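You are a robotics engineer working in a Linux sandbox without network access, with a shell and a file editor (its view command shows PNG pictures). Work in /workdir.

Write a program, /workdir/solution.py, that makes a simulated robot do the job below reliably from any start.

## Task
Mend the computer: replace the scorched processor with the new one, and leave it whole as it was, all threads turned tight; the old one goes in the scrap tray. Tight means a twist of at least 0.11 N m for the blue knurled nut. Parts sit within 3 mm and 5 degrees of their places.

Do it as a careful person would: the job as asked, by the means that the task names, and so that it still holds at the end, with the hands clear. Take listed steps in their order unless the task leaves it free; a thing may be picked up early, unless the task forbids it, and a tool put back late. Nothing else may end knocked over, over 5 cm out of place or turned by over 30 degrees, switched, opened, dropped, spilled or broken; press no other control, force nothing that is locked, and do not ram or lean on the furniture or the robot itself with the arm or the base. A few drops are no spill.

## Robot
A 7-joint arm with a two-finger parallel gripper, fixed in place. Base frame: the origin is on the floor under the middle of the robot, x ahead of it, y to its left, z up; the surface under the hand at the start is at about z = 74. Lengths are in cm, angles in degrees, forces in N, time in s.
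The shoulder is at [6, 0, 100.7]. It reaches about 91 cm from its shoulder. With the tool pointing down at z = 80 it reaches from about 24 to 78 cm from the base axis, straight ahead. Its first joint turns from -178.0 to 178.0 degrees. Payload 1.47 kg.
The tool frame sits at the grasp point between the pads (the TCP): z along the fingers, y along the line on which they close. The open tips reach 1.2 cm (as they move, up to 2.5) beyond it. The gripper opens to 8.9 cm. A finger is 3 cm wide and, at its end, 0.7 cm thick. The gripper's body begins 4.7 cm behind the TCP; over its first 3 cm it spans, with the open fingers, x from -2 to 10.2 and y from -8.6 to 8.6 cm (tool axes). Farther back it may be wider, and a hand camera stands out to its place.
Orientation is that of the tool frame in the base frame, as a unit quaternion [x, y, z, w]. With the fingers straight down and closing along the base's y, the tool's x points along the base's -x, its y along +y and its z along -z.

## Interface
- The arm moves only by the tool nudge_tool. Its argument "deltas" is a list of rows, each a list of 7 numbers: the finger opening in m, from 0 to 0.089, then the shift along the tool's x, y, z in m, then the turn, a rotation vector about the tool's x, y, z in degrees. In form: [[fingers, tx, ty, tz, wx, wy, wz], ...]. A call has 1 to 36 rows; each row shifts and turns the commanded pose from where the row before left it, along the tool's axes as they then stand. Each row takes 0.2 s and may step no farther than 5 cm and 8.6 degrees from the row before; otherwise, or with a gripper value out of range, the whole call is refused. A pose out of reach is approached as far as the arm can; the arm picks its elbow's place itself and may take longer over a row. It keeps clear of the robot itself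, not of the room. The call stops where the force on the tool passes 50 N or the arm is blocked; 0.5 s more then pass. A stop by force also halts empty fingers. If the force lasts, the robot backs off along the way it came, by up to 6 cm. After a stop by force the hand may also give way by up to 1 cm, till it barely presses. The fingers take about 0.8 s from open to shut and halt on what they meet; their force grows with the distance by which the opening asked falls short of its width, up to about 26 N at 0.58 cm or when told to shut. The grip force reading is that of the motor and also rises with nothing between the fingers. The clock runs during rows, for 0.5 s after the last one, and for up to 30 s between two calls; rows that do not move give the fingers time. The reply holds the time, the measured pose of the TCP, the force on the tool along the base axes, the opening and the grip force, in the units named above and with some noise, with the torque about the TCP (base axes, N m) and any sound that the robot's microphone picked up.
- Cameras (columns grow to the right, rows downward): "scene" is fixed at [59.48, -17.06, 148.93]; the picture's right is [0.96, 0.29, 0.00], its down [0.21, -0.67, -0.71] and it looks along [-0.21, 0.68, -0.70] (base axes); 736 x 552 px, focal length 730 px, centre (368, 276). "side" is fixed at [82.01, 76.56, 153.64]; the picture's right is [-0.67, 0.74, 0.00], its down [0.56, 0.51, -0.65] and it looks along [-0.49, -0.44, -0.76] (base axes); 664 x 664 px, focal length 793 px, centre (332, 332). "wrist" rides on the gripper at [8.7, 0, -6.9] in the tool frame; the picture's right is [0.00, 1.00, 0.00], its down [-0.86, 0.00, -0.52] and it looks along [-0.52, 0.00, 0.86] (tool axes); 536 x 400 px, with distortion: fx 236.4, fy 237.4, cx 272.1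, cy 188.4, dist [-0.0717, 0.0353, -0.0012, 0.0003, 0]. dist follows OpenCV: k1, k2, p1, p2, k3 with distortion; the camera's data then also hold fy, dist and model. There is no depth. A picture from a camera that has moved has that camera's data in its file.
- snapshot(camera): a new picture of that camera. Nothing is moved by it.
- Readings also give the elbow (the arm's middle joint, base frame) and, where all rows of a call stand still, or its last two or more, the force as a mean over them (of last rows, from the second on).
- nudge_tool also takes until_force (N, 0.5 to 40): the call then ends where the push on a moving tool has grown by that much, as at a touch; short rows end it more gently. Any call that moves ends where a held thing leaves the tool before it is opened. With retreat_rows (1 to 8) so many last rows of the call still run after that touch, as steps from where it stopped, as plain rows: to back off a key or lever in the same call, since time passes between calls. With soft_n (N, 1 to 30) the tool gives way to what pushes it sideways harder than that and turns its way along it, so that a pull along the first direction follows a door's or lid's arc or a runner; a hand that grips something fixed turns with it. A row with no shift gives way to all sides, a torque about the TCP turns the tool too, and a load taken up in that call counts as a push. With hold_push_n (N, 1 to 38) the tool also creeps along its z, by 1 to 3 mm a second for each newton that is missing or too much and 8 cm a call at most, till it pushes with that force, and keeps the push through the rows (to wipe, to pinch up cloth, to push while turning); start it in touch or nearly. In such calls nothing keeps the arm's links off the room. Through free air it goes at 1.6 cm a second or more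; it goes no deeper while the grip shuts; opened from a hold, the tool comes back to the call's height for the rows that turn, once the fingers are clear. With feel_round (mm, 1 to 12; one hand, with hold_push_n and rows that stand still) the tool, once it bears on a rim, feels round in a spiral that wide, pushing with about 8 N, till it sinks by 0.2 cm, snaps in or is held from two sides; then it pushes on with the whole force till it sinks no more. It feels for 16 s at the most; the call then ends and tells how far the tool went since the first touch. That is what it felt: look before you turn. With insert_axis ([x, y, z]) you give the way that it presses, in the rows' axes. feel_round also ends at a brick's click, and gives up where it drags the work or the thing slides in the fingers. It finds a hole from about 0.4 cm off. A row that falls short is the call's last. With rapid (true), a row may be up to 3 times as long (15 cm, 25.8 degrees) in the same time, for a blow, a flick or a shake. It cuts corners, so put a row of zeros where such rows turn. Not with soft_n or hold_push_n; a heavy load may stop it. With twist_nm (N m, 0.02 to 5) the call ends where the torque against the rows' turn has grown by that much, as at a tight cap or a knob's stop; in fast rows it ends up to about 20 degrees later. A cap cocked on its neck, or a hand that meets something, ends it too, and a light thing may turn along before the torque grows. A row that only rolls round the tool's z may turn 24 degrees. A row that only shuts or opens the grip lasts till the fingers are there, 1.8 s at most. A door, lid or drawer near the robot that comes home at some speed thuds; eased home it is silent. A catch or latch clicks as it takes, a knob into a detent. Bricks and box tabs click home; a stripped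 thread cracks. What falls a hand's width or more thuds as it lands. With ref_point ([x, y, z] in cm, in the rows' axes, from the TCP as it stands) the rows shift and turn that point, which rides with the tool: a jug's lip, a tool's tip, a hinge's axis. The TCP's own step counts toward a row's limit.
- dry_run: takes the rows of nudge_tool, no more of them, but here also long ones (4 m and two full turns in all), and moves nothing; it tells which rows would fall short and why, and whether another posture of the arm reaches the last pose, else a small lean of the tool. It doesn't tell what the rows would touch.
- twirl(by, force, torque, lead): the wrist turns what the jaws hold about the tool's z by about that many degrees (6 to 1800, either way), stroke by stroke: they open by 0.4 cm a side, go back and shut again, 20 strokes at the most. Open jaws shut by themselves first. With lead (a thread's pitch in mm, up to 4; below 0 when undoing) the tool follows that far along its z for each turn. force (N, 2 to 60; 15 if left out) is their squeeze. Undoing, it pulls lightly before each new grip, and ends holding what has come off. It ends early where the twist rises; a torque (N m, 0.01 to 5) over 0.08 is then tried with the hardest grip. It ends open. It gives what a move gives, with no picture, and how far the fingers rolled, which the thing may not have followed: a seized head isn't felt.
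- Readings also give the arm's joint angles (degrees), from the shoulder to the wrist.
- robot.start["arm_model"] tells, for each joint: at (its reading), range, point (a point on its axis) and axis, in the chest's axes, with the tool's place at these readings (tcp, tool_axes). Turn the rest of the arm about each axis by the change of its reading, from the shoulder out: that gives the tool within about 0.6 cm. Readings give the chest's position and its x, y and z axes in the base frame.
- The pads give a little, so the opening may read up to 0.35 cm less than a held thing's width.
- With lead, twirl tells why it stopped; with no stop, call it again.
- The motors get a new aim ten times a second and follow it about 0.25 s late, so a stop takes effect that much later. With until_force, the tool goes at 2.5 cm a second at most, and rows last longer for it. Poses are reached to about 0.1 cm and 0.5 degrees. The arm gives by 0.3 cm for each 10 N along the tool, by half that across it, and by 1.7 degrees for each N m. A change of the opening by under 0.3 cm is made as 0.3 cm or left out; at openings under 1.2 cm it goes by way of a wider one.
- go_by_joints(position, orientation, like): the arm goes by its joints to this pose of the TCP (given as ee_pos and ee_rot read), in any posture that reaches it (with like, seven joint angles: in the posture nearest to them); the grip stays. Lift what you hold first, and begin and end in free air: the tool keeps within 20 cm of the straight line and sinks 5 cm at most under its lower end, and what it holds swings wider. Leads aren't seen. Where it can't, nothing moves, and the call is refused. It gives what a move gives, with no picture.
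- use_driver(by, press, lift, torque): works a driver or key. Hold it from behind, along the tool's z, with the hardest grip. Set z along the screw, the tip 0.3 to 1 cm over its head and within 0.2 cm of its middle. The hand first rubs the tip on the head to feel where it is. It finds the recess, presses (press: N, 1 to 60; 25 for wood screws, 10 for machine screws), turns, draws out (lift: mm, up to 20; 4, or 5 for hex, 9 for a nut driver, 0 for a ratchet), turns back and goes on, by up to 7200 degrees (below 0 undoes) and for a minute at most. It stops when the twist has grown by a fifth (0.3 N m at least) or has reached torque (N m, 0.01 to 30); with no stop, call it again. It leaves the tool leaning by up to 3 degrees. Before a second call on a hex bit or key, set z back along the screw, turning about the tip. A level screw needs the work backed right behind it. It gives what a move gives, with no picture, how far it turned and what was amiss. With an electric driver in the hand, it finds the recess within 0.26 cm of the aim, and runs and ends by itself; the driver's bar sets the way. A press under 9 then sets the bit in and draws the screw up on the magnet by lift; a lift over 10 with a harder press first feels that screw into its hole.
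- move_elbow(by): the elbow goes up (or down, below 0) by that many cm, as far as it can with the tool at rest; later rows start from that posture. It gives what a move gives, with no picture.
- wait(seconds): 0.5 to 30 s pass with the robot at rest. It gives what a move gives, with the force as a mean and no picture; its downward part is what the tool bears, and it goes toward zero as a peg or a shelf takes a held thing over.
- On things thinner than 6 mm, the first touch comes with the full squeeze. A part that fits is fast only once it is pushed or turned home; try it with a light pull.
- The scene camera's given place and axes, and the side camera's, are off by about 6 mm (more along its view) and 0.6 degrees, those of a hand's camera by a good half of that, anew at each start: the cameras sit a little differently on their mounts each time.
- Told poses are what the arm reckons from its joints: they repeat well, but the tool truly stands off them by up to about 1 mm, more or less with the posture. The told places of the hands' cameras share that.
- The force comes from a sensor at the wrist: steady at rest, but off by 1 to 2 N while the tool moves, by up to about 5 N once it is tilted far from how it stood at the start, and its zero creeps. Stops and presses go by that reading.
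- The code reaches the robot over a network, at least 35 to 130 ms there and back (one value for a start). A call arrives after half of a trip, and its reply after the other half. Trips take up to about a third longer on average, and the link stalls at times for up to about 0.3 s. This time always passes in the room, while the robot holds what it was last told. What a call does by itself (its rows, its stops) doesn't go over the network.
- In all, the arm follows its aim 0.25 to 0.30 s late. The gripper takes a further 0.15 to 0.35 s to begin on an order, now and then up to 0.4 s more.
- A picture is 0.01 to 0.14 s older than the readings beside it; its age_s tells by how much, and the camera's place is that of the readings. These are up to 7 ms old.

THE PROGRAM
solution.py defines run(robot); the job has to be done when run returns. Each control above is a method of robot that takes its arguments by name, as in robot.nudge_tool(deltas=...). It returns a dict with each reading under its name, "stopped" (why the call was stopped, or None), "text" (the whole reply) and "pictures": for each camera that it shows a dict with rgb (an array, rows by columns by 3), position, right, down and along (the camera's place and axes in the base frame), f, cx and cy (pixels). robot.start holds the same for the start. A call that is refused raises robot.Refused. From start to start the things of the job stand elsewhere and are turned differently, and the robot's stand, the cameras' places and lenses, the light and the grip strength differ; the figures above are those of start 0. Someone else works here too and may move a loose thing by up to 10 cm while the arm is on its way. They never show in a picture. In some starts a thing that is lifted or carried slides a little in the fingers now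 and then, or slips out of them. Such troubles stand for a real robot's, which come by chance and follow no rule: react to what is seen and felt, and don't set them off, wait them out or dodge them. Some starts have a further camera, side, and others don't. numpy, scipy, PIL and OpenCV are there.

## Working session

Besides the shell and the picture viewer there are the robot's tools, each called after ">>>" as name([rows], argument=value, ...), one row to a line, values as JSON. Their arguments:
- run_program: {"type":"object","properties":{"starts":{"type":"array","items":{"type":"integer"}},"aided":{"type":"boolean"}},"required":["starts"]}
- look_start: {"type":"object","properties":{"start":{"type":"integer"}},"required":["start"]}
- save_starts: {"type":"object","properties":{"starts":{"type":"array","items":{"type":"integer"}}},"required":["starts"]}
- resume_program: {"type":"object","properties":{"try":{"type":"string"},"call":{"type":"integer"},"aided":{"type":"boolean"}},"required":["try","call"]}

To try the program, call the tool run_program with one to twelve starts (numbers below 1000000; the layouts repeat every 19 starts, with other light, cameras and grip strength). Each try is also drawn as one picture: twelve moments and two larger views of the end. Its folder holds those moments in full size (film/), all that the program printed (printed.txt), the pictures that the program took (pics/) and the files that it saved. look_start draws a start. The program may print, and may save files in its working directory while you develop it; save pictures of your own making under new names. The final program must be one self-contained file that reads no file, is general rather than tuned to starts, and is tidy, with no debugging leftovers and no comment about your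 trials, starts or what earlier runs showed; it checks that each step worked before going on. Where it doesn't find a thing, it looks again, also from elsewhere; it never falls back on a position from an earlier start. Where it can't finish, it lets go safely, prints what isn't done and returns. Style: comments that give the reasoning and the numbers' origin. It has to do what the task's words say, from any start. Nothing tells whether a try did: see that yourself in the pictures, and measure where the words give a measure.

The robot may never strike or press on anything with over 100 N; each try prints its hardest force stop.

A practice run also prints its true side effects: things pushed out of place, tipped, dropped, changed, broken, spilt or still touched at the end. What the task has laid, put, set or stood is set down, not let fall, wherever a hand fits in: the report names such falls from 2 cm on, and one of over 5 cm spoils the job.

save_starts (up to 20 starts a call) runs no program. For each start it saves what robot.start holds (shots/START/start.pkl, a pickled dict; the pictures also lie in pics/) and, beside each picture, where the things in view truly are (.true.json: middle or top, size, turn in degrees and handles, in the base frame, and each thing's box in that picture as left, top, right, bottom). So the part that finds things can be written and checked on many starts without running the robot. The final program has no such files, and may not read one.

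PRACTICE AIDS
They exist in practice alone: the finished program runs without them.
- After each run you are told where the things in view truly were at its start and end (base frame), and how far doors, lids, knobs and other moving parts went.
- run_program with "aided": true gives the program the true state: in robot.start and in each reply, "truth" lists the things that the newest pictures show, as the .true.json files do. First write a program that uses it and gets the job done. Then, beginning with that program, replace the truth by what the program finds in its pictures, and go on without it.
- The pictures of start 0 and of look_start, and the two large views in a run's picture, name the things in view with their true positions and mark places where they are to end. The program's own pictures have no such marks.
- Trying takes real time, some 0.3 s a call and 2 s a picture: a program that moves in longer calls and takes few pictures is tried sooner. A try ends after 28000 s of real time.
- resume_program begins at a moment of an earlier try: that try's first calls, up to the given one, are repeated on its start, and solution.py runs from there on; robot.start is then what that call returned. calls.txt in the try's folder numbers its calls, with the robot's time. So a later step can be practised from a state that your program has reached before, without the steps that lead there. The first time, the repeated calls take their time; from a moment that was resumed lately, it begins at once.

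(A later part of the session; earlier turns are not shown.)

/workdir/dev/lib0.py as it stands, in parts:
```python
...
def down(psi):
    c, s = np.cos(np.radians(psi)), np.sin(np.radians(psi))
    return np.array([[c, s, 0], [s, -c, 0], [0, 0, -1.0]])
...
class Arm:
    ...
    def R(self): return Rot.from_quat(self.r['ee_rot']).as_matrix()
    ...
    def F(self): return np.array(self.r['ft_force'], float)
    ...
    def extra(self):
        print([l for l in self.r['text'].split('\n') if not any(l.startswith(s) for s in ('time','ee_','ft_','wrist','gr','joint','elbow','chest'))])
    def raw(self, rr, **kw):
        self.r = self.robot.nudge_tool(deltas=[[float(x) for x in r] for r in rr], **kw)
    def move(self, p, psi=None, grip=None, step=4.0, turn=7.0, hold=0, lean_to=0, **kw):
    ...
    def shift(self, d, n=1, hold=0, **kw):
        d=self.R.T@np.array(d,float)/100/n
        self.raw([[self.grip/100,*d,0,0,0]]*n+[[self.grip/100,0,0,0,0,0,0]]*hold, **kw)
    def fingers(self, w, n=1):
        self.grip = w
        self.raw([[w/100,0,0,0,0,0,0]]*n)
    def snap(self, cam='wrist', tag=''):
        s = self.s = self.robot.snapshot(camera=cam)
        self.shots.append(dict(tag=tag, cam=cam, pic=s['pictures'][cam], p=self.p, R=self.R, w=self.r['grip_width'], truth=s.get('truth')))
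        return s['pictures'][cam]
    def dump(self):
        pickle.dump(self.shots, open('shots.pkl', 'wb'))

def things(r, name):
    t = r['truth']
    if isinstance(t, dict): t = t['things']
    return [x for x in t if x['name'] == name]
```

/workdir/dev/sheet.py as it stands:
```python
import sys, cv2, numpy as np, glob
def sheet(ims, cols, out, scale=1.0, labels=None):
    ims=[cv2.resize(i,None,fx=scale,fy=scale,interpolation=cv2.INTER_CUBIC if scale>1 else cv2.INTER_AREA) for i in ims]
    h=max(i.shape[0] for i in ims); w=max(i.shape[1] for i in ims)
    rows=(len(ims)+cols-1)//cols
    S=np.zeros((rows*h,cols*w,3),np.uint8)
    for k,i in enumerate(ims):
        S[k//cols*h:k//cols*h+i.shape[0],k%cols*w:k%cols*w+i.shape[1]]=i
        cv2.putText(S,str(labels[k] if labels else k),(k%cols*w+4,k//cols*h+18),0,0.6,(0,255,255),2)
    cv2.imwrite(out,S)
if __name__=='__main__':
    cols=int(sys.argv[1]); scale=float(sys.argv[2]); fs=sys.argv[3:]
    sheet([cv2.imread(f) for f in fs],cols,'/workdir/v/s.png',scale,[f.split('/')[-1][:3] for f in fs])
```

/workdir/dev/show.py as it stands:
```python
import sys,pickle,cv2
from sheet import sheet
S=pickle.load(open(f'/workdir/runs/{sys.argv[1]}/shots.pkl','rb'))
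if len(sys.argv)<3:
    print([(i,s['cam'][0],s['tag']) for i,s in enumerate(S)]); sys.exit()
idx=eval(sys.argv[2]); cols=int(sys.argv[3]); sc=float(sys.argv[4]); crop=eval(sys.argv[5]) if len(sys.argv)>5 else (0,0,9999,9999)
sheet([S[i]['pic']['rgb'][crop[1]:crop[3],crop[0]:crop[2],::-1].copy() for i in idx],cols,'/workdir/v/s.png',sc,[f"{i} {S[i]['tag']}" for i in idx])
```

View /workdir/v/s.png

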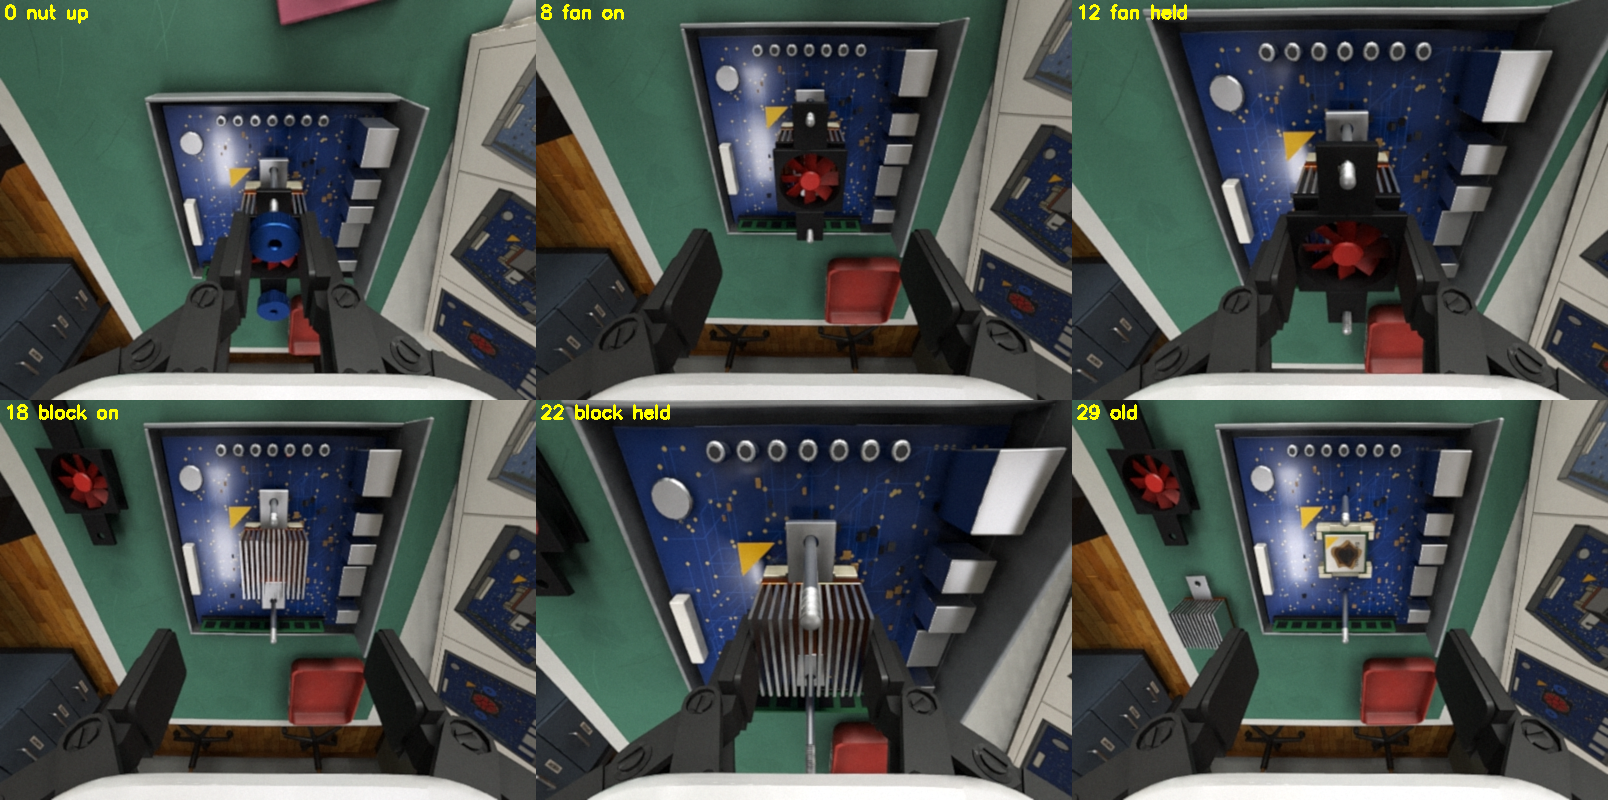

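View /workdir/start0/pics/000_scene.png

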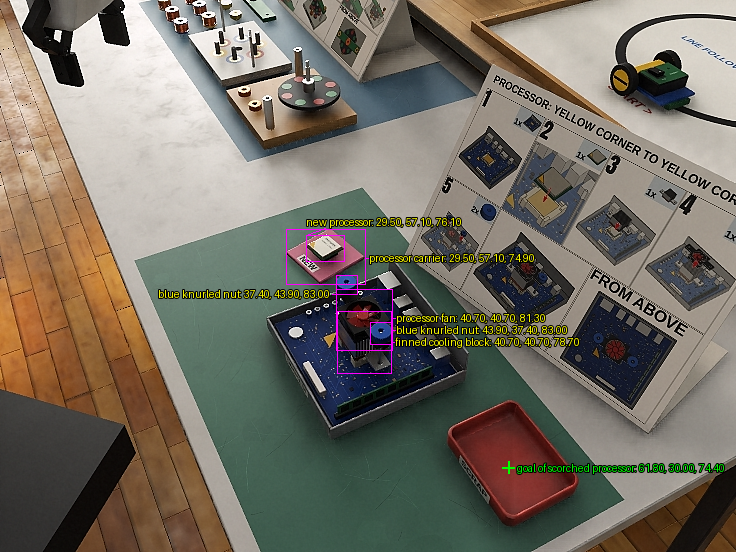

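```bash
cd /workdir; cat > dev/e7.py <<'EOF'
def run(robot):
    try: go(robot)
    finally: pickle.dump(ARM[0].shots, open('shots.pkl','wb'))
ARM=[]
def go(robot):
    a = Arm(robot); ARM.append(a)
    fan = things(robot.start, 'processor fan')[0]
    cpu = things(robot.start, 'new processor')[0]
    tray = things(robot.start, 'scrap tray')[0]
    c = np.array([40.72,40.62]); yaw = -45
    u = np.array([np.cos(np.radians(yaw)), np.sin(np.radians(yaw)), 0]); v = np.cross([0,0,1], u)
    def P(x, y, z): return np.array([c[0], c[1], z]) + x*u + y*v
    def uv(p): d=np.array(p)-P(0,0,0); return np.round([d@u,d@v,d[2]],2)
    psi = yaw + 180
    def sh(tag):
        r=a.r; F=a.F; print(tag,'t%.0f'%r['time_s'],uv(a.p),'psi%.1f'%a.psi,'F',np.round([F@u,F@v,F[2]],1),'T',r['wrist_torque'],'w',r['grip_width'],r['grasp_force'],(r['stopped'] or '')[:40])
    def tr(name):
        print('   ',[(uv(t['centre']).tolist(),t['yaw'],t.get('tilt')) for t in things(a.s,name)])
    def park(x,y,z,w,tag):
        a.move(P(x,y,a.p[2]),psi); a.move(P(x,y,z+1),psi,hold=2)
        a.shift([0,0,-2],n=14,until_force=4); p=a.p; sh(tag+' parked')
        a.fingers(w); a.shift([0,0,8],n=2,hold=2); a.snap(tag=tag+' above')
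        a.move(P(x,y,92),psi); return p
    def unscrew(x,px):
        a.move(P(x,0,92),psi,grip=3.6); a.move(P(x,0,85.0), psi, step=2, hold=3); a.snap(tag='nut at'); sh('at')
        for k in range(14):
            a.raw([[.036,0,0,0,0,0,24]]*10)
            a.fingers(2.0)
            a.raw([[.02,0,0,-0.00053/10,0,0,-24]]*10)
            if k==0: sh('first')
            if k>=9:
                sh('turn%d'%k); a.shift([0,0,0.2],hold=2)
                if a.F[2]>-1.5: break
                a.shift([0,0,-0.2])
            a.fingers(3.6)
        p=a.p; a.shift([0,0,1.5],n=3,hold=2); a.snap(tag='nut up'); tr('blue knurled nut'); a.shift([0,0,4])
        return p,park(px,-16.5,76.8,4,'nut')
    a.move(P(0,0,101),psi-90); a.move(P(0,0,89), psi-180, hold=2, turn=8); a.snap(tag='c0')
    a.move(P(0,0,91), psi-90, hold=2, turn=8); a.snap(tag='c1')
    a.move(P(0,0,89), psi, hold=2, turn=8); a.snap(tag='c2')
    nA=unscrew(-4.6,-22); nB=unscrew(4.6,-16)
    a.move(P(0,0,90),psi,grip=6.2)
    a.move(P(0,0,83.0),psi,step=1,hold=2); a.fingers(4.3); sh('fan grip'); pf=a.p; a.snap(tag='fan held')
    a.shift([0,0,3],n=10,hold=2); a.snap(tag='fan up'); a.shift([0,0,4]); qf=park(-6,-16.5,76.6,6.2,'fan')
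    a.move(P(0,0,90),psi,grip=6.2)
    a.move(P(0,0,81.0),psi,step=1,hold=2); a.fingers(4.3); sh('block grip'); pb=a.p; a.snap(tag='block held')
    a.shift([0,0,7.5],n=15,hold=2); a.snap(tag='block up'); a.shift([0,0,3]); qb=park(9,-16.5,78.0,6.2,'block')
    a.move(P(0,0,89),psi,grip=4.8,hold=2); a.snap(tag='old')
    L=15; R=down(psi)@Rot.from_rotvec([0,np.radians(L),0]).as_matrix()
    corner=np.array([-1.5,0,2.385])
    def T(x,z): return P(x,0,z)-R@corner
    a.move(T(0.85,84),psi,lean_to=L,hold=2); a.snap(tag='old lean high')
    a.move(T(0.85,78.0),psi,lean_to=L,hold=2,step=1,until_force=5); sh('lean'); a.snap(tag='old lean'); a.snap('side')
    a.shift([0,0,-2.4],n=30,until_force=3); a.raw([[.048,0,0,0,0,0,0]]*3); sh('lean touch'); print('corner',uv(a.p+a.R@np.array([-1.5,0,2.29]))); a.snap(tag='lean touch'); a.snap('side')
    dz=max(0.15,76.3-(a.p+a.R@corner)[2]); a.shift([0,0,dz],hold=2); a.fingers(3.0); sh('grip'); pc=a.p; a.snap(tag='old grip'); tr('scorched processor')
    a.shift([0,0,1],n=5,hold=2); sh('lift'); a.snap(tag='old lift'); tr('scorched processor')
    a.shift([0,0,7],n=4,hold=2); sh('lift'); a.snap(tag='old lift2'); tr('scorched processor'); a.snap('side')
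    off=pc-P(0,0,76.775); print('off',off)
    t=np.array(tray['top']); t[2]=a.p[2]-off[2]
    a.move(t+off,psi,lean_to=L); t[2]=76; a.move(t+off,psi,lean_to=L,hold=2,step=2); a.snap(tag='tray low')
    a.shift([0,0,-2],n=20,until_force=3); sh('tray touch'); a.snap(tag='tray touch'); tr('scorched processor'); a.fingers(4.8); a.shift([0,0,10],n=4,hold=2); a.snap(tag='tray done'); tr('scorched processor')
    a.shift([0,0,4])
    n=np.array(cpu['centre']); h=cpu['yaw']+180
    Z=Rot.from_euler('z',h-psi,degrees=True).as_matrix()
    g=n+Z@off
    a.move([g[0],g[1],a.p[2]],h,lean_to=L); a.move(g+[0,0,5],h,lean_to=L,hold=2); a.snap(tag='new above')
    a.move(g+[0,0,1.5],h,lean_to=L,hold=2); a.move(g,h,lean_to=L,hold=2,step=0.3,until_force=4); sh('new at'); a.snap(tag='new at'); a.fingers(3.0); sh('new grip'); a.snap(tag='new grip'); tr('new processor')
    a.shift([0,0,1],n=4); a.shift([0,0,9],n=3); a.move([pc[0],pc[1],a.p[2]],psi,lean_to=L,hold=2); a.snap(tag='new over')
    a.move(pc+[0,0,1],psi,lean_to=L,hold=2,step=2); sh('new near'); a.snap(tag='new near'); tr('new processor')
    a.shift([0,0,-1.4],n=20,until_force=4); sh('new touch'); a.extra(); a.snap(tag='new touch'); tr('new processor'); print(uv(pc))
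    a.fingers(4.8); a.snap(tag='new open'); tr('new processor'); a.shift([0,0,9],n=6); a.move(P(0,0,89),psi,hold=2); a.snap(tag='new in'); tr('new processor')
    def fetch(q,w,shut,tag):
        a.move([q[0],q[1],91],psi,grip=w); a.move(q+[0,0,6],psi,hold=2); a.snap(tag=tag+' before'); a.move(q+[0,0,1.5],psi,hold=1); a.move(q,psi,hold=2,step=0.5); a.fingers(shut); sh(tag+' regrip'); a.snap(tag=tag+' regrip')
        a.shift([0,0,1],n=3); a.move([q[0],q[1],91],psi)
    fetch(qb,6.2,4.3,'block'); a.move([pb[0],pb[1],91],psi); a.move(pb+[0,0,6.8],psi,hold=3); sh('over'); a.snap(tag='block over'); tr('finned cooling block')
    a.shift([0,0,-7.3],n=36,until_force=6); sh('block down'); a.extra(); a.snap(tag='block down'); tr('finned cooling block')
    a.fingers(6.2); a.move(P(0,0,89),psi,hold=2,step=2); a.snap(tag='block in'); tr('finned cooling block')
    fetch(qf,6.2,4.3,'fan'); a.move([pf[0],pf[1],91],psi); a.move(pf+[0,0,2.3],psi,hold=3); sh('over'); a.snap(tag='fan over'); tr('processor fan')
    a.shift([0,0,-2.8],n=20,until_force=6); sh('fan down'); a.extra(); a.snap(tag='fan down'); tr('processor fan')
    a.fingers(6.2); a.move(P(0,0,89),psi,hold=2,step=2); a.snap(tag='fan in'); tr('processor fan')
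    for i,(p,q) in enumerate((nB,nA)):
        fetch(q,3.6,2.0,'nut'); a.move([p[0],p[1],91],psi); a.move(p+[0,0,1.2],psi,hold=3); sh('over'); a.snap(tag='nut over'); tr('blue knurled nut')
        a.shift([0,0,-2],n=20,until_force=3); sh('nut touch'); a.extra(); a.snap(tag='nut touch'); tr('blue knurled nut')
        if i==0:
            for k in range(16):
                a.raw([[.02,0,0,0.00053/10,0,0,24]]*10,twist_nm=0.05); sh('in%d'%k); stop=a.r['stopped']
                a.fingers(3.6)
                a.move(a.p,psi,turn=8) if stop else a.raw([[.036,0,0,0,0,0,-24]]*10)
                if k<2 or stop: a.snap(tag='nut stroke'); tr('blue knurled nut')
                if stop: break
                a.fingers(2.0)
            a.r=robot.twirl(by=360,torque=0.15,lead=0.8); a.grip=3.6; sh('twirl'); a.extra()
        else:
            for k in range(3):
                a.r=robot.twirl(by=1800,torque=0.15,lead=0.8); a.grip=3.6; sh('twirl'); a.extra()
                if a.r['stopped']: break
        a.fingers(4.0); a.shift([0,0,5],n=2); a.move(P(0,0,90),psi,hold=2); a.snap(tag='nut in'); tr('blue knurled nut')
EOF
cat dev/lib0.py dev/e7.py > solution.py
```

```text
(no output)
```

>>> run_program(starts=[0], aided=true)

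```text
start 0: the program ran to its end; ended at 673 s after 294 calls; force stops 0; side effects: none; picture: runs/009_start0/film.png
truly, at the start (base frame, cm): new processor middle [29.5, 57.1, 76.1], turned -33.0 degrees; finned cooling block middle [40.7, 40.7, 78.7], turned -45.0 degrees; processor fan middle [40.7, 40.7, 81.3], turned -45.0 degrees; blue knurled nut middle [37.4, 43.9, 83.0], turned -45.0 degrees; blue knurled nut middle [43.9, 37.4, 83.0], turned -45.0 degrees; scrap tray top [61.8, 30.0, 74.4], turned -45.0 degrees; processor carrier middle [29.5, 57.1, 74.9], turned -33.0 degrees
truly, at the end (base frame, cm): new processor middle [40.8, 40.6, 76.9], turned -45.0 degrees; finned cooling block middle [36.4, 22.1, 75.7], turned -37.0 degrees; processor fan middle [27.9, 36.0, 76.1], turned -44.0 degrees; blue knurled nut middle [37.3, 43.7, 83.1], turned -81.0 degrees; blue knurled nut middle [43.9, 37.2, 83.1], turned -2.0 degrees; scorched processor middle [61.7, 30.1, 74.7], turned -45.0 degrees; scrap tray top [61.8, 30.0, 74.4], turned -45.0 degrees; open computer case middle [40.6, 40.4, 78.6], turned -44.0 degrees; processor carrier middle [29.5, 57.1, 74.9], turned -33.0 degrees; scrap tray middle [61.8, 30.0, 75.2], turned -45.0 degrees; computer leaflet middle [63.9, 58.1, 87.3], turned -31.0 degrees
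9], -180.0, 0)]
in0 t379 [ 4.660e+00 -5.000e-02  8.623e+01] psi-105.0 F [ 2.5 -1.9  2.3] T [-0.05, 0.09, 0.0] w 2.51 20.7 
    [([-22.27, -16.5, 74.7], -180.0, 0), ([4.6, -0.24, 83.5], -59.0, 0)]
in1 t389 [ 4.72 -0.28 86.12] psi-104.8 F [ 2.8 -4.7  1.7] T [-0.13, 0.18, 0.02] w 2.51 20.5 
    [([-22.27, -16.5, 74.7], -180.0, 0), ([4.6, -0.24, 83.5], 61.0, 0)]
in2 t397 [ 4.73 -0.28 86.  ] psi-105.3 F [ 3.  -5.7  2.1] T [-0.12, 0.16, 0.04] w 2.51 20.7 
in3 t406 [ 4.74 -0.33 85.93] psi-105.2 F [ 2.8 -6.3  3.6] T [-0.02, 0.23, 0.01] w 2.51 20.1 
in4 t416 [ 4.72 -0.28 85.74] psi-105.1 F [ 2.7 -5.5  0.6] T [-0.15, 0.15, 0.04] w 2.51 19.7 
in5 t426 [ 4.71 -0.25 85.68] psi-105.0 F [ 3.  -5.2  2.4] T [-0.08, 0.16, 0.04] w 2.51 20.1 
in6 t436 [ 4.8  -0.19 85.64] psi-48.4 F [ 1.8 -0.1  0.1] T [0.01, 0.1, 0.0] w 2.51 19.9 stopped in row 9: the torque grew by the
    [([-22.27, -16.5, 74.7], -180.0, 0), ([4.6, -0.24, 83.2], -4.0, 0)]
twirl t464 [ 4.68 -0.21 85.54] psi-45.5 F [ 0.4 -0.   0. ] T [0.05, 0.04, 0.0] w 3.84 0.0 
['mean force: [0.31, -0.14, 0.23]', 'fingers rolled: 360.0', 'strokes: 3']
    [([-22.27, -16.5, 74.7], -180.0, 0), ([4.67, -0.17, 83.1], -2.0, 0)]
nut regrip t480 [-22.11 -16.41  77.07] psi135.0 F [0.6 0.1 0.4] T [0.07, 0.05, 0.02] w 2.51 20.1 
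over t486 [-4.500e+00 -8.000e-02  8.743e+01] psi135.0 F [ 0.4 -0.   0.1] T [0.07, 0.02, 0.01] w 2.51 20.2 
    [([-4.67, -0.03, 85.1], -180.0, 0), ([4.67, -0.17, 83.1], -2.0, 0)]
nut touch t490 [-4.500e+00 -6.000e-02  8.635e+01] psi135.0 F [0.6 0.1 0.7] T [0.07, 0.05, 0.01] w 2.51 20.7 stopped in row 14: the force on the tool
["stopped in row 14: the force on the tool changed by as much as was asked; the commanded pose now lies on the row's line, as far along as the tool got"]
    [([-4.67, -0.03, 84.0], -180.0, 0), ([4.67, -0.17, 83.1], -2.0, 0)]
twirl t556 [-4.48 -0.23 86.27] psi-136.1 F [ 0.6 -0.1 -0.1] T [0.09, 0.05, 0.01] w 3.84 0.1 
['mean force: [0.4, -0.55, 0.02]', 'fingers rolled: 1170.0', 'strokes: 7']
twirl t619 [-4.47 -0.24 86.1 ] psi-136.3 F [ 0.9  0.1 -0.1] T [0.1, 0.09, 0.0] w 3.84 0.1 
['mean force: [0.7, -0.71, -0.17]', 'fingers rolled: 900.0', 'strokes: 6']
twirl t664 [-4.43 -0.28 85.93] psi-71.3 F [ 0.4  0.3 -0.1] T [0.03, 0.05, 0.01] w 3.88 0.0 the twist at the wrist rose to the torqu
['mean force: [0.3, -0.38, -0.26]', 'fingers rolled: 314.0', 'strokes: 4', 'stopped: the twist at the wrist rose to the torque asked for']
    [([-4.6, -0.24, 83.1], -81.0, 0), ([4.67, -0.17, 83.1], -2.0, 0)]
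```

```bash
cd /workdir; sed -n 1,95p runs/009_start0/printed.txt | cut -c1-210; cd dev; python show.py 009_start0
```

```text
at t19 [-4.630e+00  6.000e-02  8.498e+01] psi135.0 F [ 0.3 -0.3  0.4] T [0.06, 0.01, 0.0] w 3.57 0.2 
first t26 [-4.49e+00 -2.00e-02  8.50e+01] psi135.0 F [ 2.2 -1.8 -1.2] T [-0.13, -0.06, 0.0] w 2.51 15.5 
turn9 t99 [-4.560e+00  1.000e-02  8.598e+01] psi135.2 F [ 1.6 -1.4 -0.3] T [-0.03, -0.03, 0.02] w 2.51 20.6 
    [([-4.81, 0.11, 85.3], -180.0, 0), ([4.53, -0.03, 83.0], -45.0, 0)]
nut parked t109 [-22.12 -16.43  77.1 ] psi135.0 F [0.6 0.1 0.2] T [0.05, 0.08, 0.03] w 2.51 19.8 stopped in row 8: the force on the tool 
at t117 [ 4.570e+00 -1.000e-02  8.493e+01] psi135.0 F [ 0.7 -0.   0.1] T [0.08, 0.06, 0.02] w 3.57 0.2 
first t124 [ 4.570e+00 -1.000e-02  8.497e+01] psi135.3 F [ 0.6  1.7 -2.8] T [0.03, 0.08, 0.04] w 2.51 15.3 
turn9 t200 [ 4.550e+00 -4.000e-02  8.588e+01] psi135.1 F [0.4 0.1 0.1] T [0.05, 0.05, 0.01] w 2.51 20.0 
    [([-22.27, -16.5, 74.7], -180.0, 0), ([4.53, -0.03, 85.4], 180.0, 0)]
nut parked t210 [-15.99 -16.44  77.03] psi135.2 F [0.5 0.1 0.5] T [0.07, 0.07, 0.0] w 2.51 20.4 stopped in row 8: the force on the tool 
fan grip t220 [-4.000e-02 -1.000e-02  8.307e+01] psi135.2 F [ 0.4 -0.   0.4] T [0.05, 0.04, 0.01] w 5.02 25.1 
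fan parked t230 [ -6.02 -16.47  77.2 ] psi135.0 F [0.8 0.4 0.5] T [0.06, 0.12, 0.01] w 5.02 25.5 stopped in row 6: the force on the tool 
block grip t240 [ 6.000e-02 -0.000e+00  8.106e+01] psi135.0 F [ 0.7 -0.   0.3] T [0.07, 0.08, 0.01] w 5.02 25.3 
block parked t250 [  9.07 -16.12  79.79] psi135.0 F [ 0.4 -0.7  4. ] T [0.03, 0.19, -0.01] w 4.22 0.9 stopped in row 2: the force on the tool 
lean t261 [-0.000e+00 -6.000e-02  8.071e+01] psi135.2 F [0.7 0.3 0.6] T [0.04, 0.08, 0.03] w 4.79 0.1 
lean touch t268 [1.000e-02 1.000e-02 7.879e+01] psi135.2 F [0.8 0.2 0.7] T [0.05, 0.08, 0.02] w 4.79 0.4 
corner [8.700e-01 1.000e-02 7.619e+01]
grip t271 [ 1.000e-02 -3.000e-02  7.899e+01] psi134.7 F [ 0.7 -0.6  0.9] T [-0.07, 0.18, -0.01] w 3.99 25.0 
    [([-0.14, -0.03, 76.8], -45.0, 0)]
lift t273 [-0.12 -0.13 79.4 ] psi135.1 F [  0.1  -0.4 -14.2] T [0.02, 0.16, 0.08] w 3.99 25.4 
    [([-0.21, -0.1, 77.2], -45.0, 1)]
lift t275 [-2.000e-02 -1.800e-01  8.696e+01] psi135.0 F [ 0.3 -0.  -0.3] T [0.03, 0.03, 0.02] w 3.99 23.2 
    [([-0.14, -0.17, 84.6], -45.0, 3)]
off [-0.01  -0.03   2.215]
tray touch t282 [22.37  7.3  77.17] psi135.1 F [0.9 0.5 0.7] T [0.06, 0.13, 0.03] w 3.99 23.5 stopped in row 12: the force on the tool
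    [([22.27, 7.4, 74.8], -45.0, 3)]
    [([22.27, 7.4, 74.7], -45.0, 0)]
new at t294 [-19.6    3.71  78.3 ] psi147.1 F [0.7 0.1 0.3] T [0.07, 0.07, 0.01] w 4.79 0.1 
new grip t295 [-19.59   3.71  78.32] psi147.1 F [ 0.7 -0.1  0.5] T [0.09, 0.05, 0.01] w 3.99 23.3 
    [([-19.59, 3.72, 76.1], -33.0, 0)]
new near t302 [-1.000e-02 -6.000e-02  8.005e+01] psi134.9 F [ 0.9  0.5 -0.1] T [0.05, 0.13, 0.04] w 3.99 23.1 
    [([-0.0, -0.03, 77.8], -45.0, 0)]
new touch t305 [-1.000e-02  4.000e-02  7.931e+01] psi134.8 F [0.6 0.3 0.8] T [0.03, 0.1, 0.03] w 3.99 23.6 stopped in row 14: the force on the tool
["stopped in row 14: the force on the tool changed by as much as was asked; the commanded pose now lies on the row's line, as far along as the tool got"]
    [([-0.0, 0.11, 77.1], -45.0, 0)]
[ 1.000e-02 -3.000e-02  7.899e+01]
    [([-0.0, 0.11, 76.9], -45.0, 5)]
    [([-0.0, 0.11, 76.9], -45.0, 5)]
block regrip t319 [  9.07 -16.21  79.79] psi135.3 F [0.6 0.4 0.2] T [0.03, 0.11, 0.01] w 4.29 0.1 
over t325 [ 4.000e-02 -1.100e-01  8.792e+01] psi135.2 F [0.4 0.5 0.4] T [-0.01, 0.09, 0.01] w 4.29 0.1 
    [([10.04, -16.15, 75.7], -37.0, 180)]
block down t333 [-4.000e-02 -6.000e-02  8.069e+01] psi135.2 F [ 0.6  0.4 -0.1] T [0.03, 0.09, 0.01] w 4.29 0.0 
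[]
    [([10.04, -16.15, 75.7], -37.0, 180)]
    [([10.04, -16.15, 75.7], -37.0, 180)]
fan regrip t345 [ -5.97 -16.43  77.22] psi134.7 F [0.3 0.6 0.4] T [-0.03, 0.08, 0.01] w 5.02 25.3 
over t351 [-2.000e-02 -6.000e-02  8.535e+01] psi134.7 F [0.6 0.1 0.2] T [0.05, 0.08, 0.0] w 4.29 0.0 
    [([-5.8, -12.19, 76.1], -44.0, 147)]
fan down t356 [-6.000e-02  1.000e-02  8.258e+01] psi134.7 F [0.8 0.3 0.3] T [0.07, 0.11, 0.01] w 4.29 0.0 
[]
    [([-5.8, -12.19, 76.1], -44.0, 147)]
    [([-5.8, -12.19, 76.1], -44.0, 147)]
nut regrip t367 [-15.99 -16.46  77.07] psi135.2 F [0.6 0.4 0.4] T [0.03, 0.11, 0.01] w 2.51 20.5 
over t373 [ 4.61 -0.1  87.3 ] psi135.3 F [0.8 0.2 0.1] T [0.07, 0.1, 0.0] w 2.51 20.2 
    [([-22.27, -16.5, 74.7], -180.0, 0), ([4.53, -0.03, 85.0], -180.0, 0)]
nut touch t376 [ 4.630e+00 -6.000e-02  8.625e+01] psi135.3 F [ 1.1 -0.5  0.2] T [0.09, 0.08, 0.01] w 2.51 19.9 stopped in row 14: the force on the tool
["stopped in row 14: the force on the tool changed by as much as was asked; the commanded pose now lies on the row's line, as far along as the tool got"]
    [([-22.27, -16.5, 74.7], -180.0, 0), ([4.53, -0.03, 83.9], -180.0, 0)]
in0 t379 [ 4.660e+00 -5.000e-02  8.623e+01] psi-105.0 F [ 2.5 -1.9  2.3] T [-0.05, 0.09, 0.0] w 2.51 20.7 
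    [([-22.27, -16.5, 74.7], -180.0, 0), ([4.6, -0.24, 83.5], -59.0, 0)]
in1 t389 [ 4.72 -0.28 86.12] psi-104.8 F [ 2.8 -4.7  1.7] T [-0.13, 0.18, 0.02] w 2.51 20.5 
    [([-22.27, -16.5, 74.7], -180.0, 0), ([4.6, -0.24, 83.5], 61.0, 0)]
in2 t397 [ 4.73 -0.28 86.  ] psi-105.3 F [ 3.  -5.7  2.1] T [-0.12, 0.16, 0.04] w 2.51 20.7 
in3 t406 [ 4.74 -0.33 85.93] psi-105.2 F [ 2.8 -6.3  3.6] T [-0.02, 0.23, 0.01] w 2.51 20.1 
in4 t416 [ 4.72 -0.28 85.74] psi-105.1 F [ 2.7 -5.5  0.6] T [-0.15, 0.15, 0.04] w 2.51 19.7 
in5 t426 [ 4.71 -0.25 85.68] psi-105.0 F [ 3.  -5.2  2.4] T [-0.08, 0.16, 0.04] w 2.51 20.1 
in6 t436 [ 4.8  -0.19 85.64] psi-48.4 F [ 1.8 -0.1  0.1] T [0.01, 0.1, 0.0] w 2.51 19.9 stopped in row 9: the torque grew by the
    [([-22.27, -16.5, 74.7], -180.0, 0), ([4.6, -0.24, 83.2], -4.0, 0)]
twirl t464 [ 4.68 -0.21 85.54] psi-45.5 F [ 0.4 -0.   0. ] T [0.05, 0.04, 0.0] w 3.84 0.0 
['mean force: [0.31, -0.14, 0.23]', 'fingers rolled: 360.0', 'strokes: 3']
    [([-22.27, -16.5, 74.7], -180.0, 0), ([4.67, -0.17, 83.1], -2.0, 0)]
nut regrip t480 [-22.11 -16.41  77.07] psi135.0 F [0.6 0.1 0.4] T [0.07, 0.05, 0.02] w 2.51 20.1 
over t486 [-4.500e+00 -8.000e-02  8.743e+01] psi135.0 F [ 0.4 -0.   0.1] T [0.07, 0.02, 0.01] w 2.51 20.2 
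    [([-4.67, -0.03, 85.1], -180.0, 0), ([4.67, -0.17, 83.1], -2.0, 0)]
nut touch t490 [-4.500e+00 -6.000e-02  8.635e+01] psi135.0 F [0.6 0.1 0.7] T [0.07, 0.05, 0.01] w 2.51 20.7 stopped in row 14: the force on the tool
["stopped in row 14: the force on the tool changed by as much as was asked; the commanded pose now lies on the row's line, as far along as the tool got"]
    [([-4.67, -0.03, 84.0], -180.0, 0), ([4.67, -0.17, 83.1], -2.0, 0)]
twirl t556 [-4.48 -0.23 86.27] psi-136.1 F [ 0.6 -0.1 -0.1] T [0.09, 0.05, 0.01] w 3.84 0.1 
['mean force: [0.4, -0.55, 0.02]', 'fingers rolled: 1170.0', 'strokes: 7']
twirl t619 [-4.47 -0.24 86.1 ] psi-136.3 F [ 0.9  0.1 -0.1] T [0.1, 0.09, 0.0] w 3.84 0.1 
['mean force: [0.7, -0.71, -0.17]', 'fingers rolled: 900.0', 'strokes: 6']
twirl t664 [-4.43 -0.28 85.93] psi-71.3 F [ 0.4  0.3 -0.1] T [0.03, 0.05, 0.01] w 3.88 0.0 the twist at the wrist rose to the torqu
['mean force: [0.3, -0.38, -0.26]', 'fingers rolled: 314.0', 'strokes: 4', 'stopped: the twist at the wrist rose to the torque asked for']
    [([-4.6, -0.24, 83.1], -81.0, 0), ([4.67, -0.17, 83.1], -2.0, 0)]
[(0, 'w', 'c0'), (1, 'w', 'c1'), (2, 'w', 'c2'), (3, 'w', 'nut at'), (4, 'w', 'nut up'), (5, 'w', 'nut above'), (6, 'w', 'nut at'), (7, 'w', 'nut up'), (8, 'w', 'nut above'), (9, 'w', 'fan held'), (10, 'w', 'fan up'), (11, 'w', 'fan above'), (12, 'w', 'block held'), (13, 'w', 'block up'), (14, 'w', 'block above'), (15, 'w', 'old'), (16, 'w', 'old lean high'), (17, 'w', 'old lean'), (18, 's', ''), (19, 'w', 'lean touch'), (20, 's', ''), (21, 'w', 'old grip'), (22, 'w', 'old lift'), (23, 'w', 'old lift2'), (24, 's', ''), (25, 'w', 'tray low'), (26, 'w', 'tray touch'), (27, 'w', 'tray done'), (28, 'w', 'new above'), (29, 'w', 'new at'), (30, 'w', 'new grip'), (31, 'w', 'new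 over'), (32, 'w', 'new near'), (33, 'w', 'new touch'), (34, 'w', 'new open'), (35, 'w', 'new in'), (36, 'w', 'block before'), (37, 'w', 'block regrip'), (38, 'w', 'block over'), (39, 'w', 'block down'), (40, 'w', 'block in'), (41, 'w', 'fan before'), (42, 'w', 'fan regrip'), (43, 'w', 'fan over'), (44, 'w', 'fan down'), (45, 'w', 'fan in'), (46, 'w', 'nut before'), (47, 'w', 'nut regrip'), (48, 'w', 'nut over'), (49, 'w', 'nut touch'), (50, 'w', 'nut stroke'), (51, 'w', 'nut stroke'), (52, 'w', 'nut stroke'), (53, 'w', 'nut in'), (54, 'w', 'nut before'), (55, 'w', 'nut regrip'), (56, 'w', 'nut over'), (57, 'w', 'nut touch'), (58, 'w', 'nut in')]
```

View /workdir/runs/009_start0/film.png

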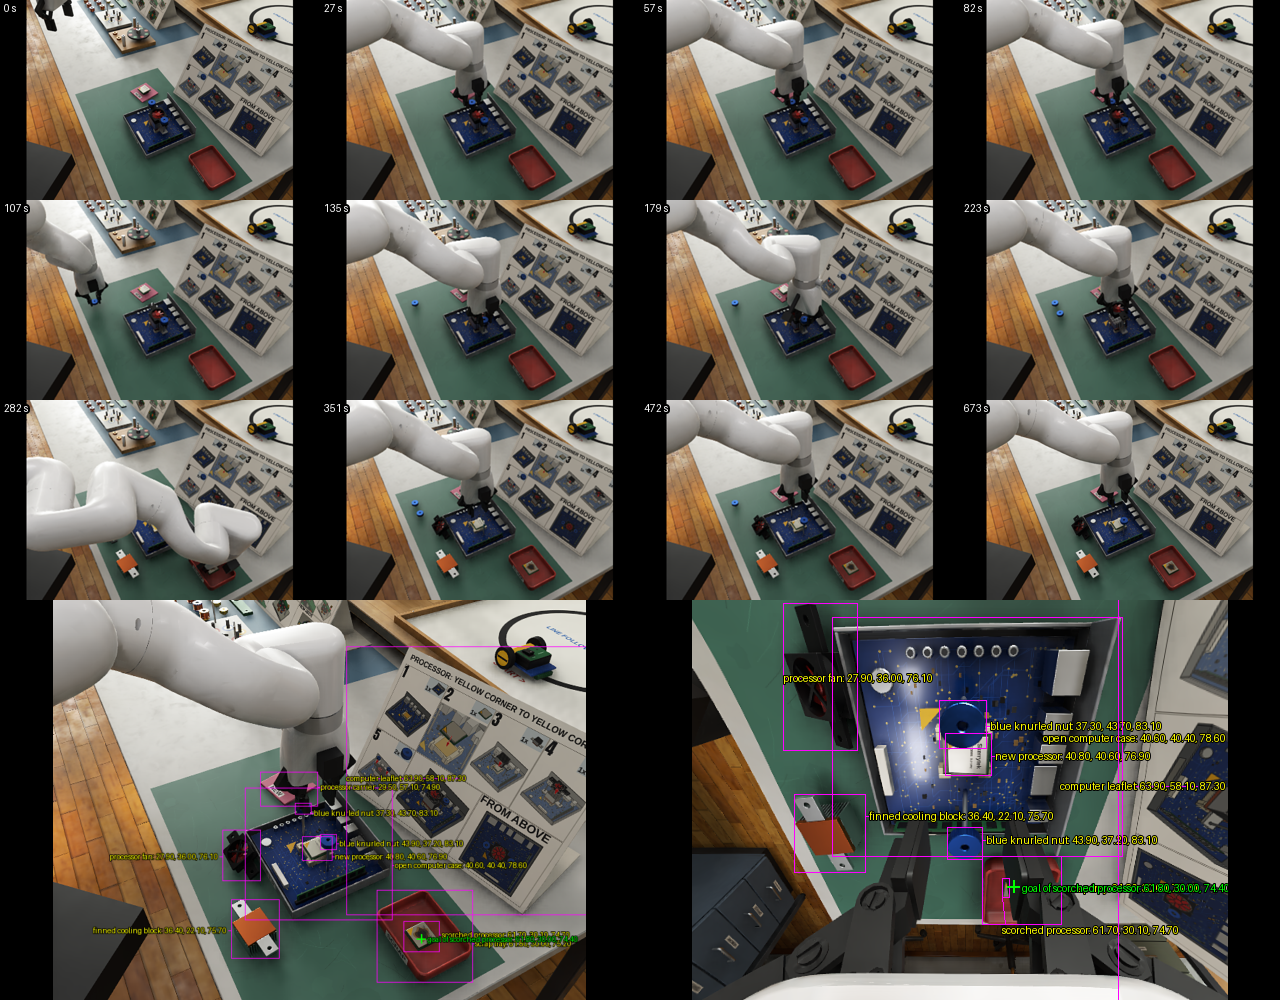

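```bash
cd /workdir; ls runs/009_start0; grep -n "" runs/009_start0/calls.txt | sed -n '118,150p;178,205p' | cut -c1-220; cd dev; python show.py 009_start0 "[9,10,11,12,13,14,41,42,43]" 3 0.9
```

```text
calls.txt
film
film.png
pics
printed.txt
shots.pkl
solution.py
118:118 223.5 s nudge_tool
119:119 223.6 s snapshot
120:120 224.4 s nudge_tool
121:121 226.2 s nudge_tool
122:122 228.0 s nudge_tool
123:123 229.7 s nudge_tool
124:124 230.9 s nudge_tool
125:125 232.4 s nudge_tool
126:126 232.4 s snapshot
127:127 233.5 s nudge_tool
128:128 235.1 s nudge_tool
129:129 237.9 s nudge_tool
130:130 240.0 s nudge_tool
131:131 240.1 s snapshot
132:132 244.1 s nudge_tool
133:133 244.2 s snapshot
134:134 245.1 s nudge_tool
135:135 246.8 s nudge_tool
136:136 248.7 s nudge_tool
137:137 249.7 s nudge_tool
138:138 250.9 s nudge_tool
139:139 252.4 s nudge_tool
140:140 252.4 s snapshot
141:141 253.5 s nudge_tool
142:142 255.5 s nudge_tool
143:143 255.6 s snapshot
144:144 257.2 s nudge_tool
145:145 257.3 s snapshot
146:146 260.7 s nudge_tool
147:147 260.8 s snapshot
148:148 260.9 s snapshot
149:149 266.9 s nudge_tool
150:150 268.1 s nudge_tool
178:178 296.4 s nudge_tool
179:179 297.8 s nudge_tool
180:180 299.8 s nudge_tool
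181:181 299.9 s snapshot
182:182 301.9 s nudge_tool
183:183 302.0 s snapshot
184:184 305.4 s nudge_tool
185:185 305.5 s snapshot
186:186 306.7 s nudge_tool
187:187 306.8 s snapshot
188:188 308.6 s nudge_tool
189:189 310.3 s nudge_tool
190:190 310.3 s snapshot
191:191 312.8 s nudge_tool
192:192 314.4 s nudge_tool
193:193 314.4 s snapshot
194:194 315.7 s nudge_tool
195:195 317.3 s nudge_tool
196:196 319.4 s nudge_tool
197:197 319.4 s snapshot
198:198 320.7 s nudge_tool
199:199 321.9 s nudge_tool
200:200 323.6 s nudge_tool
201:201 325.0 s nudge_tool
202:202 325.1 s snapshot
203:203 332.9 s nudge_tool
204:204 332.9 s snapshot
205:205 334.2 s nudge_tool
```

View /workdir/v/s.png

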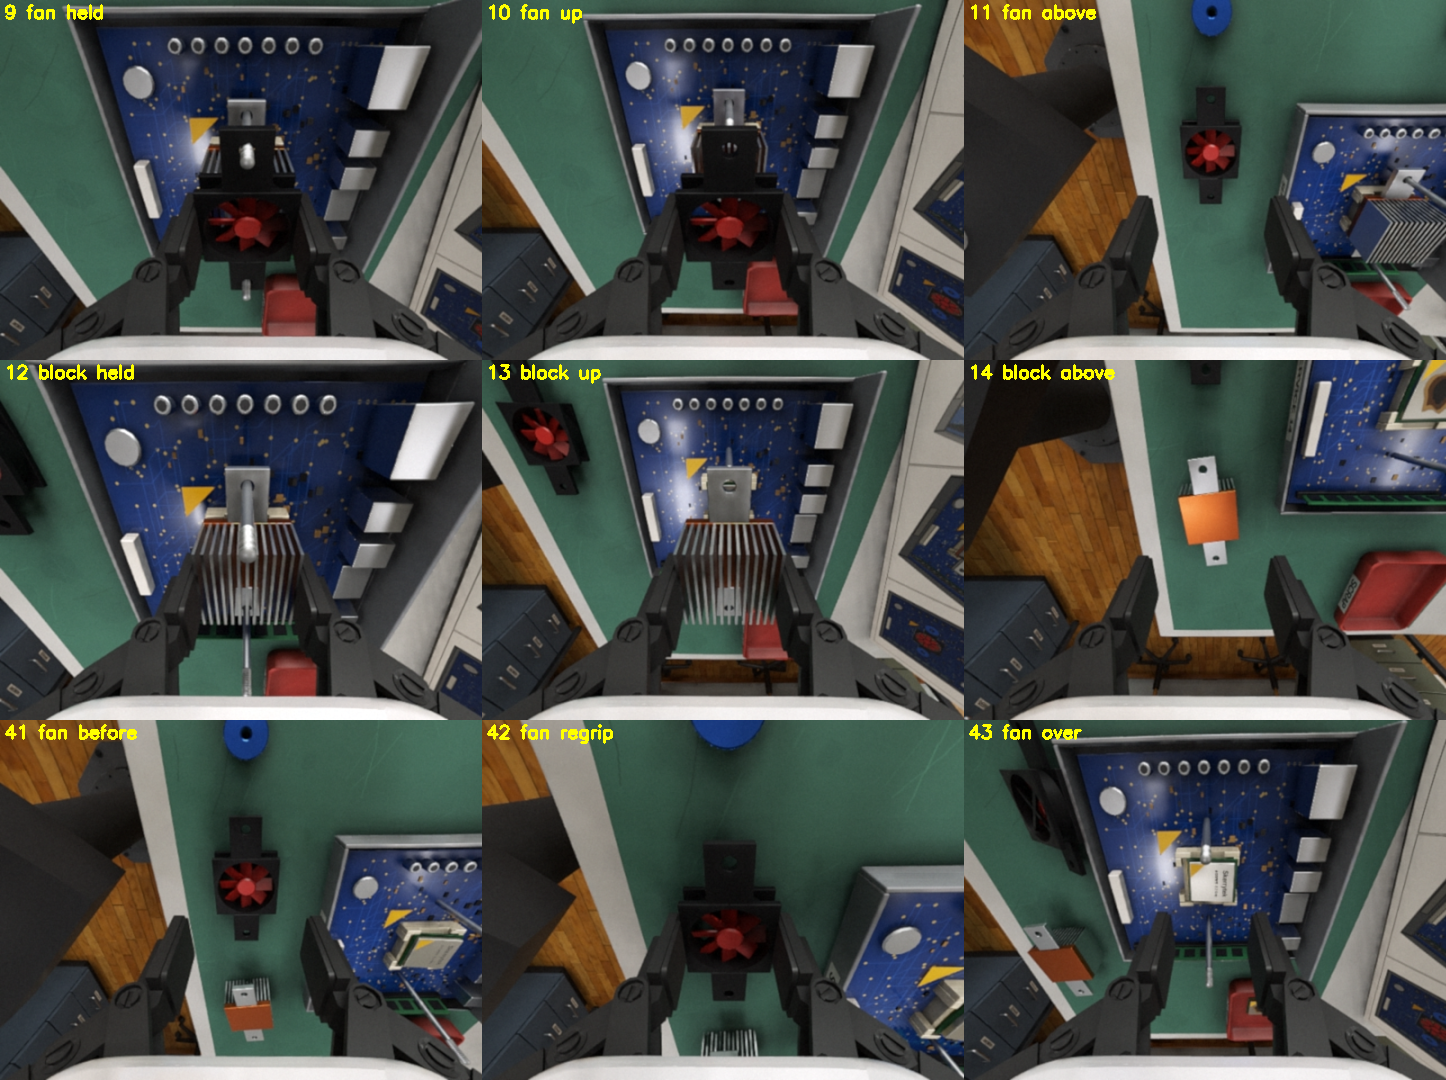

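```bash
cd /workdir; cat > dev/e8.py <<'EOF'
def run(robot):
    try: go(robot)
    finally: pickle.dump(ARM[0].shots, open('shots.pkl','wb'))
ARM=[]
def go(robot):
    a = Arm(robot); ARM.append(a)
    fan = things(robot.start, 'processor fan')[0]
    c = np.array(fan['centre']); yaw = fan['yaw']
    u = np.array([np.cos(np.radians(yaw)), np.sin(np.radians(yaw)), 0]); v = np.cross([0,0,1], u)
    def P(x, y, z): return np.array([c[0], c[1], z]) + x*u + y*v
    def uv(p): d=np.array(p)-P(0,0,0); return np.round([d@u,d@v,d[2]],2).tolist()
    psi = yaw + 180
    log=open('log.txt','w')
    def pr(*x): print(*x,file=log,flush=True)
    def sh(tag):
        r=a.r; F=a.F; pr(tag,'t%.0f'%r['time_s'],uv(a.p),'F',np.round([F@u,F@v,F[2]],1),'w',r['grip_width'],r['grasp_force'],(r['stopped'] or '')[:140])
    def tr(name,tag=''):
        a.snap(tag=tag or name); T=things(a.s,name)
        if not T: a.snap('scene'); T=things(a.s,name)
        return T
    def carry(name,pts,step,h=None):
        for p in pts:
            a.move(p,psi if h is None else h,step=step)
            if a.r['stopped'] or a.r['grasp_force']<5:
                sh('LOST '+name+' step %.1f'%step); pr([l for l in a.r['text'].split('\n') if not any(l.startswith(s) for s in ('time','ee_','ft_','wrist','gr','joint','elbow','chest'))])
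                print('LOST',name,a.r['time_s'],uv(a.p)); return False
        return True
    def rel(name,tag):
        T=tr(name,tag); T.sort(key=lambda t:np.linalg.norm(t['centre']-a.p))
        if T: pr('   ',tag,'t%.0f'%a.r['time_s'],np.round(a.R.T@(T[0]['centre']-a.p),2),uv(T[0]['centre']),T[0]['yaw'],T[0].get('tilt'),a.r['grip_width'],a.r['grasp_force'])
        return T[0] if T else None
    def setdown(w):
        a.shift([0,0,-2],n=14,until_force=4); a.fingers(w); a.shift([0,0,7],n=2)
    def unscrew(x,px):
        a.move(P(x,0,92),psi,grip=3.6); a.move(P(x,0,85.0), psi, step=2, hold=3)
        for k in range(14):
            a.raw([[.036,0,0,0,0,0,24]]*10)
            a.fingers(2.0)
            a.raw([[.02,0,0,-0.00053/10,0,0,-24]]*10)
            if k>=9:
                a.shift([0,0,0.2],hold=2)
                if a.F[2]>-1.5: break
                a.shift([0,0,-0.2])
            a.fingers(3.6)
        a.shift([0,0,1.5],n=3,hold=2); rel('blue knurled nut','nut up %d'%k)
        if carry('nut',[P(x,-6,87.5),P(px,-16.5,80),P(px,-16.5,78)],2):
            rel('blue knurled nut','nut low'); setdown(4)
        else: a.shift([0,0,5],n=2); rel('blue knurled nut','nut lost')
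        a.move(P(px,-16.5,92),psi)
    a.move(P(0,0,101),psi-90); a.move(P(0,0,92),psi,turn=8)
    unscrew(-4.6,-22); unscrew(4.6,-17)
    for name,zg,up,zm,xs in (('processor fan',83.0,2.2,76.8,(-8,10)),('finned cooling block',79.8,6.9,76.8,(10,2))):
        a.move(P(0,0,92),psi,grip=6.2); a.move(P(0,0,zg),psi,step=1,hold=2); a.fingers(4.3); rel(name,'grip')
        ok=carry(name,[a.p+[0,0,up]],0.4); rel(name,'up')
        ok=ok and carry(name,[P(0,-6.5,zg+up),P(0,-8,zm+4.5),P(xs[0],-16.5,zm+4),P(xs[0],-16.5,zm+1)],1.5)
        for k,step in enumerate((1.5,1.5,4,4,4)):
            if ok: rel(name,'low'); setdown(6.2)
            else: a.fingers(6.2); a.shift([0,0,6],n=2)
            t=rel(name,'lies')
            if k==4 or t is None or t.get('tilt',0)>5 or t['centre'][2]>76: break
            h=psi+(t['yaw']-psi+90)%180-90; q=np.array(t['centre']); 
            a.move([q[0],q[1],84],h,grip=6.2); a.move([q[0],q[1],zm],h,step=2,hold=2); a.fingers(4.3); rel(name,'grip'); x=xs[(k+1)%2]
            ok=carry(name,[[q[0],q[1],zm+6],P(x,-16.5,zm+6),P(x,-16.5,zm+1)],step)
        a.move([a.p[0],a.p[1],92],psi)
EOF
cat dev/lib0.py dev/e8.py > solution.py
```

```text
(no output)
```

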